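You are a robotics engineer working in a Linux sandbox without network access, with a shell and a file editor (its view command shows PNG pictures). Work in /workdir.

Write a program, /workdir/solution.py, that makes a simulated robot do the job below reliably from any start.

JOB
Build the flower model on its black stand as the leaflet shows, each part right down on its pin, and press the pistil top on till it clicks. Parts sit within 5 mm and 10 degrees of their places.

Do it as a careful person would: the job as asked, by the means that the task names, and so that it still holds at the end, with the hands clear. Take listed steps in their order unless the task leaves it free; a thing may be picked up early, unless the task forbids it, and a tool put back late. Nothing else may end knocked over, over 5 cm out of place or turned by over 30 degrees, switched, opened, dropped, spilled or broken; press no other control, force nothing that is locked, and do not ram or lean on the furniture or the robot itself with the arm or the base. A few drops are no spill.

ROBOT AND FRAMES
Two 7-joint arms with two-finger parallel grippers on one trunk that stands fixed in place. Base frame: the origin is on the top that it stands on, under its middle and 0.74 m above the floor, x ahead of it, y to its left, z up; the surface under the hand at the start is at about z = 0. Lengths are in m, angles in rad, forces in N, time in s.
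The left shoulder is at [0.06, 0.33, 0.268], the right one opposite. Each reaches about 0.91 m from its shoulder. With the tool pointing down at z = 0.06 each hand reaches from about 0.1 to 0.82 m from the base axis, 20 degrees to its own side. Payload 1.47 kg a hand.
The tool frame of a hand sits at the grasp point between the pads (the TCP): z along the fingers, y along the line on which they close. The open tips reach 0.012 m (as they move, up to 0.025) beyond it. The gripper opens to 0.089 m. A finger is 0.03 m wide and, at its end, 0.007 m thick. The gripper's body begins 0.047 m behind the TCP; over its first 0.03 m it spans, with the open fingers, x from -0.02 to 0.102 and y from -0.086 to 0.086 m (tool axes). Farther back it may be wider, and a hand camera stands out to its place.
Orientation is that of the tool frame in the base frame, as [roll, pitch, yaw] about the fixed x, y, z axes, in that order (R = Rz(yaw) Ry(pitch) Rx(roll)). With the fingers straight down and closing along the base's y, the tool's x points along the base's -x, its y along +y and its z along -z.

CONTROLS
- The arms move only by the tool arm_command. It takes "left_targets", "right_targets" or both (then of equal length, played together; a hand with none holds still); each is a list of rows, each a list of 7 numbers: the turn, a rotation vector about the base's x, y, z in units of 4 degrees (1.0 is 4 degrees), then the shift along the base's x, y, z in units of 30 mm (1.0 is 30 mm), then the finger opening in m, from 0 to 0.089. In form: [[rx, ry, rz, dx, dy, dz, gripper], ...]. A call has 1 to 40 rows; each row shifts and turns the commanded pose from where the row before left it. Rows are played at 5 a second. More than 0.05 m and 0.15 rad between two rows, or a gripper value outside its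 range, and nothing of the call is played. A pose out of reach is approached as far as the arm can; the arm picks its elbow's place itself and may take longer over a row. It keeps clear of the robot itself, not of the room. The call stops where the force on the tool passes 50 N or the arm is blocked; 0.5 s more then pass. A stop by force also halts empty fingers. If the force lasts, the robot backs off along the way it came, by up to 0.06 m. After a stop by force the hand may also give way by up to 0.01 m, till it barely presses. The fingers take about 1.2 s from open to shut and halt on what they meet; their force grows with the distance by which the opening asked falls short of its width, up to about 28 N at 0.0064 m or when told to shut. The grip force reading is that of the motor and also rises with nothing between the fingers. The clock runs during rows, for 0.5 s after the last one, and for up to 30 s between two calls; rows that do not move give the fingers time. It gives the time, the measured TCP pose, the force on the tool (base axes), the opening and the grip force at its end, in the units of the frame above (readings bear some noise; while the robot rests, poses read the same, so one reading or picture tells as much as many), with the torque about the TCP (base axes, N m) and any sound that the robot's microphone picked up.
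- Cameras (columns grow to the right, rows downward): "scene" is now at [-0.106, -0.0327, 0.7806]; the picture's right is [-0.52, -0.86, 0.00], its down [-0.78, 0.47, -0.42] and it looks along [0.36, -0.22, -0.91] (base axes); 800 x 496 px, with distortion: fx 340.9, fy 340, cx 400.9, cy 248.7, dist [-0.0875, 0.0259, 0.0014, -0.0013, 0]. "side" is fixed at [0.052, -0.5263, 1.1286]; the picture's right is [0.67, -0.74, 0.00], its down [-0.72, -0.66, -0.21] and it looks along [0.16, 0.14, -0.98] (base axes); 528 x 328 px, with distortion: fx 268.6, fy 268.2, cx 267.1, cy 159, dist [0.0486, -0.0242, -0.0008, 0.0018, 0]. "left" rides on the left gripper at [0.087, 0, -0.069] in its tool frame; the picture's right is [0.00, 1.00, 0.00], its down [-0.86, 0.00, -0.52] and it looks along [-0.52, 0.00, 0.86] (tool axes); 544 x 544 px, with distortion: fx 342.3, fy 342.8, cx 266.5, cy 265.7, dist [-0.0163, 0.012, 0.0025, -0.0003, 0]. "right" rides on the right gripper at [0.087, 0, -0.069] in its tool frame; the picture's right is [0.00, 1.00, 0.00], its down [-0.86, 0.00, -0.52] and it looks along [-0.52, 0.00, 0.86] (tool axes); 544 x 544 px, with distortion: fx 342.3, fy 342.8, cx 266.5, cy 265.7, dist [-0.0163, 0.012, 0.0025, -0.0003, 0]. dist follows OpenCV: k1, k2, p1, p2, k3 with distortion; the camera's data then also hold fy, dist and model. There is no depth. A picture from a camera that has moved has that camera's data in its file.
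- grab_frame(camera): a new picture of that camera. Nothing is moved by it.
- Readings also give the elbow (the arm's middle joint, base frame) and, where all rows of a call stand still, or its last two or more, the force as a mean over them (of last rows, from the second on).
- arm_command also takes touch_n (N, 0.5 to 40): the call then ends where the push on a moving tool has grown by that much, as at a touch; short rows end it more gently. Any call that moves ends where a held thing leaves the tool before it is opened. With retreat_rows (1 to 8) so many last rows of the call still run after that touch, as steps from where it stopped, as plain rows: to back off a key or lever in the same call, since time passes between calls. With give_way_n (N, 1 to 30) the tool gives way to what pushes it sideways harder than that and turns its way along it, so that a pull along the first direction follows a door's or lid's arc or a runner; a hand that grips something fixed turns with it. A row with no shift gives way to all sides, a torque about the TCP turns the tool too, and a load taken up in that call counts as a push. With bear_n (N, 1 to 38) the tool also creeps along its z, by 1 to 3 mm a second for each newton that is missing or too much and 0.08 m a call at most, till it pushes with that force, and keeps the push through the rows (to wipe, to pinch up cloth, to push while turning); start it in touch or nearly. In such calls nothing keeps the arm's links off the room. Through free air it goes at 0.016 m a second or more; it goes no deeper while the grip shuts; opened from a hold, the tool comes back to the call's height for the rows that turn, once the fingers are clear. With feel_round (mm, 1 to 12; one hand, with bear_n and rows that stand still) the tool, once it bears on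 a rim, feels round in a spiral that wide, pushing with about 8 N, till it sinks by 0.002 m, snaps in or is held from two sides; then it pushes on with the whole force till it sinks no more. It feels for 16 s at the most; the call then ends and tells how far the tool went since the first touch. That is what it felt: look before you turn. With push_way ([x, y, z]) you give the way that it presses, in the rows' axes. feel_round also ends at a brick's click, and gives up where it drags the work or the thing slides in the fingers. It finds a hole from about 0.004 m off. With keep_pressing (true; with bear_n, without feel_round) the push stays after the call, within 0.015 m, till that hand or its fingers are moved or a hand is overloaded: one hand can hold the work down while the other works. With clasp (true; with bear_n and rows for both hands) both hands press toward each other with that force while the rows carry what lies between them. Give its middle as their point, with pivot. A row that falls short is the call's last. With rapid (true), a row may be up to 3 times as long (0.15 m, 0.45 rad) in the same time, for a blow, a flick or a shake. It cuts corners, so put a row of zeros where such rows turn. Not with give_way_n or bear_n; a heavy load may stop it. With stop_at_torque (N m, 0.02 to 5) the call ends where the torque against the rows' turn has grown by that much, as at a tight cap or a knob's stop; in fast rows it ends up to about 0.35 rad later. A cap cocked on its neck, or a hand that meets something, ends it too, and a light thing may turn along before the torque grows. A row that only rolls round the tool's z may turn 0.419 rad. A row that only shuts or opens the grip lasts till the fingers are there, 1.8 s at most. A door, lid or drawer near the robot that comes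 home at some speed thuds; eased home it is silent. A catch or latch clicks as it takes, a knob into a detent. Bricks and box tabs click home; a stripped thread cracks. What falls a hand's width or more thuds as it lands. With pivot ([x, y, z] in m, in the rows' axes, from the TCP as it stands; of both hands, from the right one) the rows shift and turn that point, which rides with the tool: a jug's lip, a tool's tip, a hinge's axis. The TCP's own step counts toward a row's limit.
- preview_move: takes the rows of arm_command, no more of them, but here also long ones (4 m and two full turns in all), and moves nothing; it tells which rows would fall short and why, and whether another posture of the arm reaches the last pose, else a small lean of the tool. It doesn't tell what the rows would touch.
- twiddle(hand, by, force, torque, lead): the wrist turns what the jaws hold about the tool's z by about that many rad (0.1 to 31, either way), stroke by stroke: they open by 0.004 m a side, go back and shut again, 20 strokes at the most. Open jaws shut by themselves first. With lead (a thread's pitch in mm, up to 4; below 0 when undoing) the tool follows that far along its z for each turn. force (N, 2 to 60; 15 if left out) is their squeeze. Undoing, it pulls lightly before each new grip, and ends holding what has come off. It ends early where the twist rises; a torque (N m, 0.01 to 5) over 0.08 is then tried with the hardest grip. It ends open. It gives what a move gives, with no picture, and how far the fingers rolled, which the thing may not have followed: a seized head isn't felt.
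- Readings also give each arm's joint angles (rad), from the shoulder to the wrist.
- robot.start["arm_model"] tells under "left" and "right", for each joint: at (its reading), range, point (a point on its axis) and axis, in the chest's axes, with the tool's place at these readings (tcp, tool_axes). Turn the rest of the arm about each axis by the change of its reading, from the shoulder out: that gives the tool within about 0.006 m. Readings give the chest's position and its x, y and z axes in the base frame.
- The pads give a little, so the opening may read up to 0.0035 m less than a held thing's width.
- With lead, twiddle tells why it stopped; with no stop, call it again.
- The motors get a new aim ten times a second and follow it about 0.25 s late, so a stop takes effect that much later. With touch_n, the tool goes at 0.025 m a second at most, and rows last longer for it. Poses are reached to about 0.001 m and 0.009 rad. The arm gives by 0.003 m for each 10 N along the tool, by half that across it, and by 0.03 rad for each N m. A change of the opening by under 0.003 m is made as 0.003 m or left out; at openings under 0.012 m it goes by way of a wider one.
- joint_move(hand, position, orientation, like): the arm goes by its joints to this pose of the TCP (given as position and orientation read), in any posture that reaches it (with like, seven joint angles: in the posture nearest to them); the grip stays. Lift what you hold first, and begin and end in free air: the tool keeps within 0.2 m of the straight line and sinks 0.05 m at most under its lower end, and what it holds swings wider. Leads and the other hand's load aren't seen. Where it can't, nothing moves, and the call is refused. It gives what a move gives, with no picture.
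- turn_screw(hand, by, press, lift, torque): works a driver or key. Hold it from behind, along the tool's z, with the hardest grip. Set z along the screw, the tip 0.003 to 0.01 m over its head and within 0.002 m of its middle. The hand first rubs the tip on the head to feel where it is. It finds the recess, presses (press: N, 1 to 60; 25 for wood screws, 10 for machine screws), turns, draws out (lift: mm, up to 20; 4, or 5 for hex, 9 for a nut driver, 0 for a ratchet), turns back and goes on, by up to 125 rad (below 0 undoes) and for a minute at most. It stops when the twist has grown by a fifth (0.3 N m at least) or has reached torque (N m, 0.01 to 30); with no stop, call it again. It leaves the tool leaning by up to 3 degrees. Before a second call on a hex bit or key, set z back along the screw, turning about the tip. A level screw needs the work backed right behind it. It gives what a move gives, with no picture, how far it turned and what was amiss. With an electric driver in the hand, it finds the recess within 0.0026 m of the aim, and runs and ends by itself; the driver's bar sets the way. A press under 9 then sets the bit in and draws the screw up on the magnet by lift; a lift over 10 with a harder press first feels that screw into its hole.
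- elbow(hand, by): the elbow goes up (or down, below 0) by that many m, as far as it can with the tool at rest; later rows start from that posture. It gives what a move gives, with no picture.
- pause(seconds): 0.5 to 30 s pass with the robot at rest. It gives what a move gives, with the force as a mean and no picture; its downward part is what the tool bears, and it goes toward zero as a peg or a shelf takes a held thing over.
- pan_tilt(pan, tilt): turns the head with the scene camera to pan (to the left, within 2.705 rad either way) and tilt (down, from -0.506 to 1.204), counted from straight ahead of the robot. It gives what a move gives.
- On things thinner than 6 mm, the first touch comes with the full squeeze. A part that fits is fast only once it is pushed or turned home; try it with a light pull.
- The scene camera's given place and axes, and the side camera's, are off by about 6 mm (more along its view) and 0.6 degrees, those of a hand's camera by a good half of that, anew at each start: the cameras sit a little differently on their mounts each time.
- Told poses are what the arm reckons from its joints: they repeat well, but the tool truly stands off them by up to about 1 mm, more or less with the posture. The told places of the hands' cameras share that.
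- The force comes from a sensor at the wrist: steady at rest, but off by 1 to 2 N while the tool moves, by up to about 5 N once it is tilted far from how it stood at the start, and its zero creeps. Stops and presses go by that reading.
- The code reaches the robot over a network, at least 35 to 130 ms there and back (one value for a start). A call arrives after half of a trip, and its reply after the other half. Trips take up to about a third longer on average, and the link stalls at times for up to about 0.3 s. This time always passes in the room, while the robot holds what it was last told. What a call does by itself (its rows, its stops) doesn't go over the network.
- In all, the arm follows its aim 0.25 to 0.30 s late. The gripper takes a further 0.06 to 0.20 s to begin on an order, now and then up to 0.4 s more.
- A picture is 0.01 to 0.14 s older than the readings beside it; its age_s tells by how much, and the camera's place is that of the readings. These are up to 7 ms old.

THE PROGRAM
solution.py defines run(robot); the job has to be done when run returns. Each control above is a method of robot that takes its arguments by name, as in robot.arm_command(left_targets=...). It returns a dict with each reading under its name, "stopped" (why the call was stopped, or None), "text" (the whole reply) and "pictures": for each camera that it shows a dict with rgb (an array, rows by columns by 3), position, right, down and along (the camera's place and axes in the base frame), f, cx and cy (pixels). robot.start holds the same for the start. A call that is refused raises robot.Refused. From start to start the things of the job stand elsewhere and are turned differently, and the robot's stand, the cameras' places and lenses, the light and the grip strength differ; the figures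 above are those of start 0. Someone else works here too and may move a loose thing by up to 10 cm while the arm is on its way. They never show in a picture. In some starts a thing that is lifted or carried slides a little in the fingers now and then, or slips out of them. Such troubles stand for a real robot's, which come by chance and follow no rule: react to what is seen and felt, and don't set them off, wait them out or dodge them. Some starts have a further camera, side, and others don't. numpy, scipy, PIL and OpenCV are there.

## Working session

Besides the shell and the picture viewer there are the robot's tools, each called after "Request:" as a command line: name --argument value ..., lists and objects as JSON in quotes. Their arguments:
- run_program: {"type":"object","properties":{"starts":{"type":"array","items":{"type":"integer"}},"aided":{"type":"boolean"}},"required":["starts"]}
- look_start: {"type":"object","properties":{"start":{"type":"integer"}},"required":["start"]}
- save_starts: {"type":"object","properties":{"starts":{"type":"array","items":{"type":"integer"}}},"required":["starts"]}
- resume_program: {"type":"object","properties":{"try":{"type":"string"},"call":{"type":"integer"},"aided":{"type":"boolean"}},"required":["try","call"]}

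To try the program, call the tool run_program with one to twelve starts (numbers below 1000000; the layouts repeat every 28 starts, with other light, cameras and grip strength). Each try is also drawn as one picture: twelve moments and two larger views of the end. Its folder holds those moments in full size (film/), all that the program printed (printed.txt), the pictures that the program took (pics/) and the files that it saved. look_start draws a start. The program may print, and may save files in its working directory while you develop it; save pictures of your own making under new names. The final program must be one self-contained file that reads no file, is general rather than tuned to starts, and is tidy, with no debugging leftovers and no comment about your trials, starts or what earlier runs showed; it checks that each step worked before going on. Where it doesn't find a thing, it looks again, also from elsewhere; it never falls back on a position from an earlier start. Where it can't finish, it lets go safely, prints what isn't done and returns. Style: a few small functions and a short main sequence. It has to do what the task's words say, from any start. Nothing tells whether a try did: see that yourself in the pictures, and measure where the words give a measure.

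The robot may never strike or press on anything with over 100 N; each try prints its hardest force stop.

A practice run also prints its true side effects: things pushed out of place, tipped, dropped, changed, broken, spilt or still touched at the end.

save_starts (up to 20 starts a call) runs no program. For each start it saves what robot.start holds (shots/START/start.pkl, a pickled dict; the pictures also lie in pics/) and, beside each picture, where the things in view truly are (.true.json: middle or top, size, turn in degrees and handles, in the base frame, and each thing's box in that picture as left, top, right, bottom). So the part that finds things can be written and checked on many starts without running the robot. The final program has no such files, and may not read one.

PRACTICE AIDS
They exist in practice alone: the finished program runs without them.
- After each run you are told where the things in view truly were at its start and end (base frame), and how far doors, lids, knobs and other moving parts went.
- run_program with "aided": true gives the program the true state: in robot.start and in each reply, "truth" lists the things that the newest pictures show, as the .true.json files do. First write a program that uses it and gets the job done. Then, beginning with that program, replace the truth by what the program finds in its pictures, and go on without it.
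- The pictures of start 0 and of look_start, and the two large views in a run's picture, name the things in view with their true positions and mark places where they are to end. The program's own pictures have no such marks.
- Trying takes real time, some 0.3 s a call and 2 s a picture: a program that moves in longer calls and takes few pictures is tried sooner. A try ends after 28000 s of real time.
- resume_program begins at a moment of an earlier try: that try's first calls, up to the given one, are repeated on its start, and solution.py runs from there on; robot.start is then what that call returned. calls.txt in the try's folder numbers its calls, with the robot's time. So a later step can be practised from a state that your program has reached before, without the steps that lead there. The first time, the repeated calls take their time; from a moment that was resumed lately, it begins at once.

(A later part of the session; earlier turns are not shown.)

View /workdir/my/m.png

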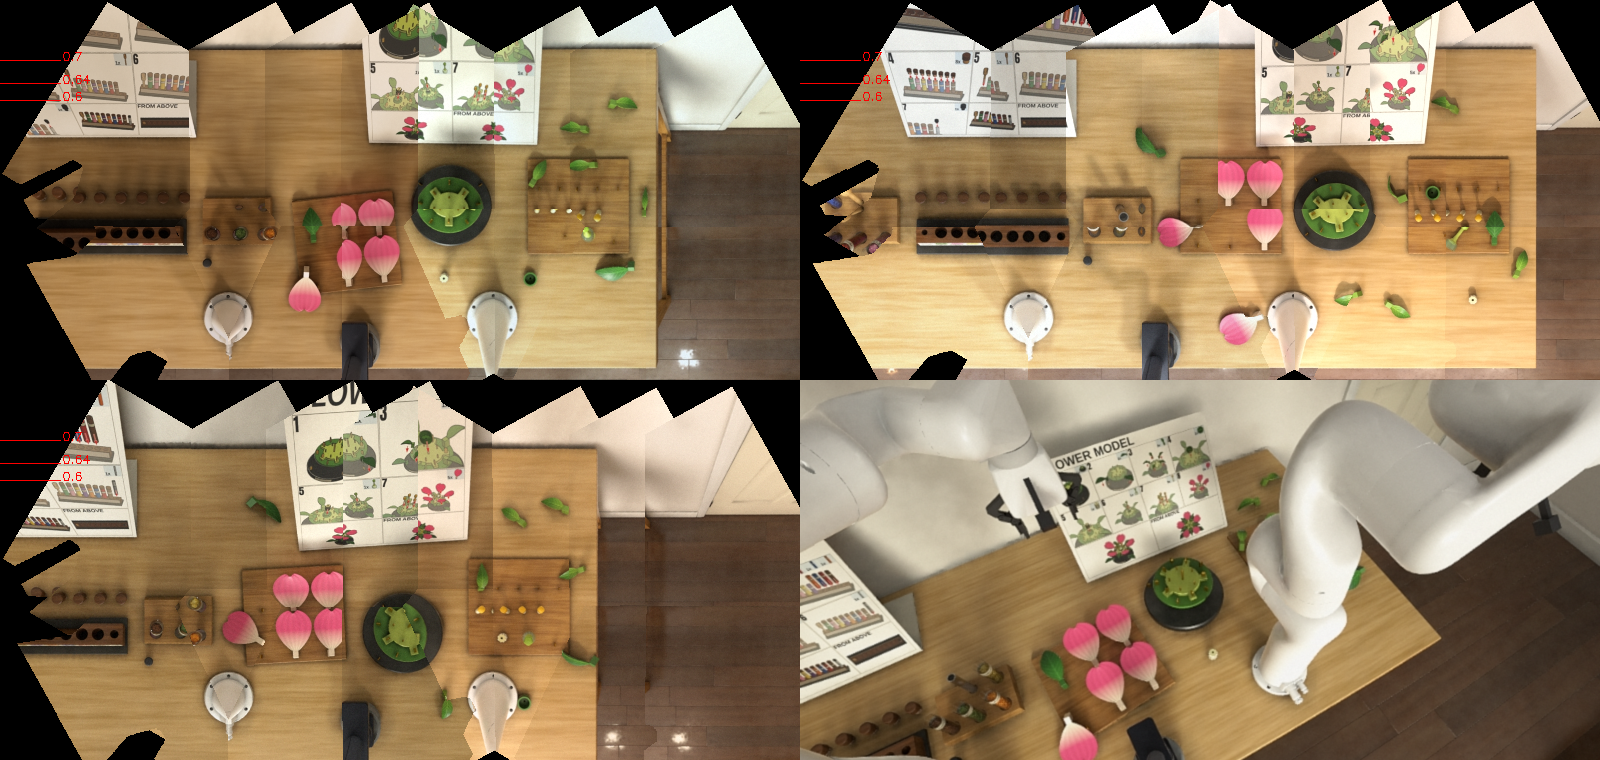

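```bash
cd /workdir && wc -l src/*.py && cat src/a_geometry.py src/b_shapes.py
```

```text
   72 src/a_geometry.py
  153 src/b_shapes.py
  222 src/c_vision.py
  227 src/c_wsearch.py
  250 src/d_arm.py
   79 src/e_cell.py
  244 src/f_grasp.py
 1247 total
"""Builds the flower model on its stand.

The hand cameras are calibrated on the robot's own fingers. Stand and parts are found by fitting
their shapes to the pictures. Each part is taken with a grasp that also fits its place, set on its
pin by sight and touch, pressed home and checked. Lengths are in m, the shape tables in mm.
"""
from functools import cache, cached_property
from heapq import heapify, heappop, heappush
from itertools import count, islice, product

import cv2
import numpy as np
from scipy.interpolate import CubicSpline
from scipy.spatial import cKDTree
from scipy.spatial.transform import Rotation

MM = 1e-3
DEG = np.pi / 180
inv = np.linalg.inv


class Trouble(Exception):
    """A step did not work out."""


# ---------------------------------------------------------------- poses

def pose(R=None, p=(0, 0, 0)):
    T = np.eye(4)
    T[:3, 3] = p
    if R is not None:
        T[:3, :3] = R
    return T


def shift(x=0.0, y=0.0, z=0.0):
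    return pose(p=(x, y, z))


def turn(axis, angle):
    return pose(Rotation.from_euler(axis, angle).as_matrix())


def twist(step):
    """The pose of a shift and a rotation vector."""
    return pose(Rotation.from_rotvec(step[3:6]).as_matrix(), step[:3])


def untwist(T):
    return np.r_[T[:3, 3], Rotation.from_matrix(T[:3, :3]).as_rotvec()]


def apply(T, points):
    """Points moved by a pose or by each of a stack of poses."""
    return np.asarray(points) @ np.swapaxes(T[..., :3, :3], -1, -2) + T[..., None, :3, 3]


def norm(v):
    return np.linalg.norm(v, axis=-1)


def unit(v):
    return v / (norm(v)[..., None] + 1e-15)


def grid(*axes):
    return np.stack(np.meshgrid(*axes, indexing="ij"), -1).reshape(-1, len(axes))


def pointing_down(heading, lean=0.0):
    """Tool pointing down, its camera looking toward `heading`, the fingers leant that way."""
    return turn("z", heading) @ turn("y", np.pi - lean)


# ---------------------------------------------------------------- shapes

def loft(rings):
    """A closed solid (vertices, triangles) through rings of points given in mm."""
    rings = np.array(rings, float) * MM
    count, n = rings.shape[:2]
    a, i = np.arange((count - 1) * n), np.arange(n)
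    b, j, top = a - a % n + (a + 1) % n, (i + 1) % n, (count - 1) * n
    return (np.vstack([*rings, rings[0].mean(0), rings[-1].mean(0)]),
            np.vstack([np.c_[a, b, b + n], np.c_[a, b + n, a + n], np.c_[j, i, np.full(n, count * n)],
                       np.c_[i + top, j + top, np.full(n, count * n + 1)]]))


def lathe(profile, n=20):
    a = np.arange(n) * 2 * np.pi / n
    return loft([np.c_[r * np.cos(a), r * np.sin(a), np.full(n, z)] for r, z in profile])


def block(*levels):
    """A stack of rectangles, each as x from, x to, y from, y to, z."""
    return loft([[(x1, y1, z), (x0, y1, z), (x0, y0, z), (x1, y0, z)] for x0, x1, y0, y1, z in levels])


def box(length, width, height):
    return block(*[(-length / 2, length / 2, -width / 2, width / 2, z) for z in (0, height)])


def blade(rows, thickness=1.75):
    """A leaf-like sheet; rows hold x, z, half width and how far the rims curl up."""
    curve, along = CubicSpline(np.linspace(0, 1, len(rows)), rows), np.linspace(0, 1, 13)
    across = np.array([-1, -0.6, 0, 0.6, 1, 1, 0.6, 0, -0.6, -1])
    rings = []
    for (x, z, width, curl), slope in zip(curve(along), curve(along, 1)):
        lift = np.repeat([-0.5, 0.5], 5) * thickness + curl * across ** 2
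        dx, dz = unit(slope[:2])
        rings.append(np.c_[x - dz * lift, max(width, 0.2) * across, z + dx * lift])
    return loft(rings)


def placed(T, solid):
    return apply(T, solid[0]), solid[1]


class Shape:
    """A mesh with its edges and with points spread over its surface."""

    def __init__(self, solids, spacing=0.002):
        self.solids, first = solids, np.cumsum([0] + [len(vertices) for vertices, _ in solids])
        self.vertices = np.vstack([vertices for vertices, _ in solids])
        self.faces = np.vstack([faces + offset for (_, faces), offset in zip(solids, first)])
        self.triangles = corners = self.vertices[self.faces]
        normals = np.cross(corners[:, 1] - corners[:, 0], corners[:, 2] - corners[:, 0])
        self.normals, self.area = unit(normals), norm(normals).sum() / 2
        sides = np.sort(self.faces[:, [0, 1, 1, 2, 2, 0]].reshape(-1, 2), axis=1)
        order = np.lexsort(sides.T)
        self.edges, self.neighbours = sides[order[::2]], (order // 3).reshape(-1, 2)
        self.creases = self.normals[self.neighbours].prod(1).sum(1) < 0.6
        self.centre = (self.vertices.min(0) + self.vertices.max(0)) / 2
        self.radius = norm(self.vertices - self.centre).max()
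        random, count = np.random.default_rng(0), int(6 * self.area / spacing ** 2)
        face = random.choice(len(corners), count, p=norm(normals) / (2 * self.area))
        points = (corners[face] * random.dirichlet([1, 1, 1], count)[..., None]).sum(1)
        self.samples, self.sample_normals = points[:400], self.normals[face[:400]]
        rims = [np.linspace(a, b, int(2 * norm(b - a) / spacing)) for a, b in self.vertices[self.edges[self.creases]]]
        points = np.vstack([self.vertices, *rims, points])
        self.points = points[np.unique((points // spacing).astype(int), axis=0, return_index=True)[1]]


def tip_reach(opening):
    """How far the fingertips stand beyond the TCP."""
    return np.sqrt(0.055 ** 2 - (opening / 2 - 0.009) ** 2) - 0.030


def gripper(opening):
    """The fingers, and what a hand's camera sees of the rest of the hand."""
    finger = [block((-14.6, 14.6, 0, 2.08, -38), (-14.6, 14.6, 0, 2.08, -2.85), (-12.8, 12.8, 0, 2.08, -1.05)),
              block((-15.9, 15.9, 2.08, 7, -41), (-15.9, 15.9, 2.08, 7, -2.3), (-13.6, 13.6, 2.08, 7, 0)),
              block((-7.7, 7.7, 7, 14.21, -45), (-7.7, 7.7, 7, 14, -11.15), (-3.1, 3.1, 7, 14, -6.55))]
    links = block((-16, 16, -2, 55, -75), (-16, 16, 1, 30, -38))
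    sides = [turn("z", side) @ shift(0, opening / 2, tip_reach(opening)) for side in (0, np.pi)]
    return (Shape([placed(T, solid) for solid in finger for T in sides], 0.02),
            Shape([placed(T, links) for T in sides] + [block((-22, 30, -53, 53, -60), (-22, 30, -53, 53, -46))], 0.02))


def spokes(radius, height, angles):
    return [turn("z", angle * DEG) @ shift(radius * MM, 0, height * MM) for angle in angles]


def board(flat_pins, round_pins):
    return Shape([box(236, 251, 10)] + [placed(shift(x * MM, y * MM, BOARD_TOP), pin) for pin, spots in
                                        ((FLAT_PIN, flat_pins), (ROUND_PIN, round_pins)) for x, y in spots], 0.0025)


BOARD_TOP = 0.010
LEAFLET = block((0, 150, -210, 210, 0), (0, 150, -210, 210, 6), (149, 150, -210, 210, 264))
FLAT_PIN = block((-4.4, 4.4, -1.45, 1.45, 0), (-4.4, 4.4, -1.45, 1.45, 13), (-3.2, 3.2, -0.6, 0.6, 16.5))
ROUND_PIN = lathe([(1.8, 0), (1.8, 10.2), (0.8, 12.7)], 8)
SEATS = {"leaf": spokes(88.2, 18.6, (128, 232)), "sepal": spokes(61.1, 71.3, range(36, 360, 72)),
         "cup": spokes(0, 78.8, [0]), "core": spokes(0, 81.8, [0]), "pistil": spokes(0, 93.2, [0]),
         "stamen": spokes(31, 78.8, range(36, 360, 72)), "petal": spokes(49, 78.8, range(0, 360, 72))}
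SHAPES = {
    "stand": Shape([lathe([(100, 0), (100, 15.8), (97.2, 18.6)], 60), lathe([(8, 18.6), (8, 64.5)], 8),
                    lathe([(65, 64.3), (71.2, 68), (70.5, 71.3)], 60), lathe([(40.5, 71.3), (40.5, 78.8)], 40),
                    lathe([(2.35, 78.8), (2.35, 113.3), (1, 115.8)], 8)]
                   + [placed(T, box(20, 15, 7.5)) for T in spokes(47.5, 71.3, range(0, 360, 72))]
                   + [placed(T, FLAT_PIN) for T in SEATS["leaf"] + SEATS["sepal"] + SEATS["petal"]]
                   + [placed(T, ROUND_PIN) for T in SEATS["stamen"]], 0.0025),
    "left board": board([(x, y) for x in (-100, 15.5) for y in (-83.5, 0, 83.5)], []),
    "right board": board([(47, y) for y in (-98.5, -49, 0, 49, 98.5)] + [(-90, -89)],
                         [(-10, y) for y in (-52, -13, 26, 65, 104)] + [(-71.5, 36)]),
    "column": Shape([lathe([(64, 0), (64, 12), (48, 14), (48, 260)], 16),
                     block((-105, -40, -20, 20, 15), (-105, -40, -20, 20, 70))], 0.004),
    "trunk": Shape([lathe([(51, 0), (51, 15), (36, 30), (36, 85)], 16), lathe([(20, 105), (20, 400)], 8),
                    block((-110, 76, -29, 29, 85), (-110, 76, -29, 29, 106))], 0.004),
    "leaflet": Shape([LEAFLET], 0.005),
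    "spices": Shape([box(122, 172, 30), placed(shift(-0.102, 0.075), lathe([(10, 0), (10, 22)], 8)),
                     block((-84, 11, 128, 500, 0), (-84, 11, 128, 500, 70)),
                     placed(shift(0.208, 0.315), LEAFLET)]
                    + [placed(shift(x * MM, y * MM), lathe([(14, 30), (14, 107)], 10))
                       for x, y in ((-32, 58), (-32, 0), (-32, -58), (35, -58), (35, 0))], 0.004),
    "leaf": Shape([box(15.4, 12.3, 21.1), blade([
        (6.9, 20.4, 3.8, 0.4), (16.8, 26.0, 12.8, 0.7), (27.5, 30.5, 19.1, 1.7), (39.0, 33.7, 22.3, 2.4),
        (51.0, 35.1, 22.1, 2.5), (63.2, 34.3, 18.3, 1.8), (75.7, 31.3, 11.6, 1.1), (88.0, 26.5, 1.6, 0.6)])]),
    "sepal": Shape([box(15.5, 12.3, 21.3), blade([
        (7.0, 20.5, 4.1, 0.7), (13.8, 25.0, 9.4, 1.0), (21.5, 28.0, 12.1, 2.0), (30.0, 29.1, 12.3, 2.9),
        (38.8, 28.1, 10.3, 3.1), (47.5, 25.4, 7.2, 2.4), (56.0, 21.6, 3.8, 1.2), (63.8, 17.5, 0.5, 0)])]),
    "petal": Shape([box(15.8, 12.5, 23.2), blade([
        (8.2, 21.7, 7.4, 1.1), (18.9, 26.2, 19.7, 1.3), (30.7, 31.4, 29.2, 1.4), (43.0, 37.0, 36.0, 1.3),
        (55.7, 42.5, 39.2, 1.2), (68.5, 47.4, 37.8, 1.3), (81.0, 50.6, 30.0, 1.9), (91.2, 51.6, 13.8, 2.9)])]),
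    "cup": Shape([lathe([(14.9, 0), (16.5, 14.4), (13, 14.4), (13, 3)], 24)]),
    "core": Shape([lathe([(2.6, 12), (2.6, 0), (9, 0), (9.9, 2), (9.9, 22.2), (9, 24.2), (2.6, 24.2), (2.6, 12.1)])]),
    "pistil": Shape([lathe([(16.5, 0), (15.3, 5.5), (11.9, 13.5), (9.3, 15), (8.7, 18.5), (5.2, 23.3), (3.9, 31.3),
                            (3.6, 55.9), (9.1, 61.1), (9.5, 67.6), (6.9, 73.9)])]),
    "stamen": Shape([lathe([(5.8, 0), (5.9, 14), (3.1, 20.4), (2.7, 43), (6.2, 46.3), (6.9, 48.6), (7.4, 57.4),
                            (6.3, 62.2), (3, 64)], 16)])}
BLADED = ("leaf", "sepal", "petal")


class Thing:
    """Something of a known shape at a pose."""

    def __init__(self, kind, T):
        self.kind, self.T, self.shape, self.worth = kind, T, SHAPES[kind], 0.0

    @property
    def centre(self):
        return apply(self.T, [self.shape.centre])[0]

    @property
    def points(self):
        return apply(self.T, self.shape.points)
```

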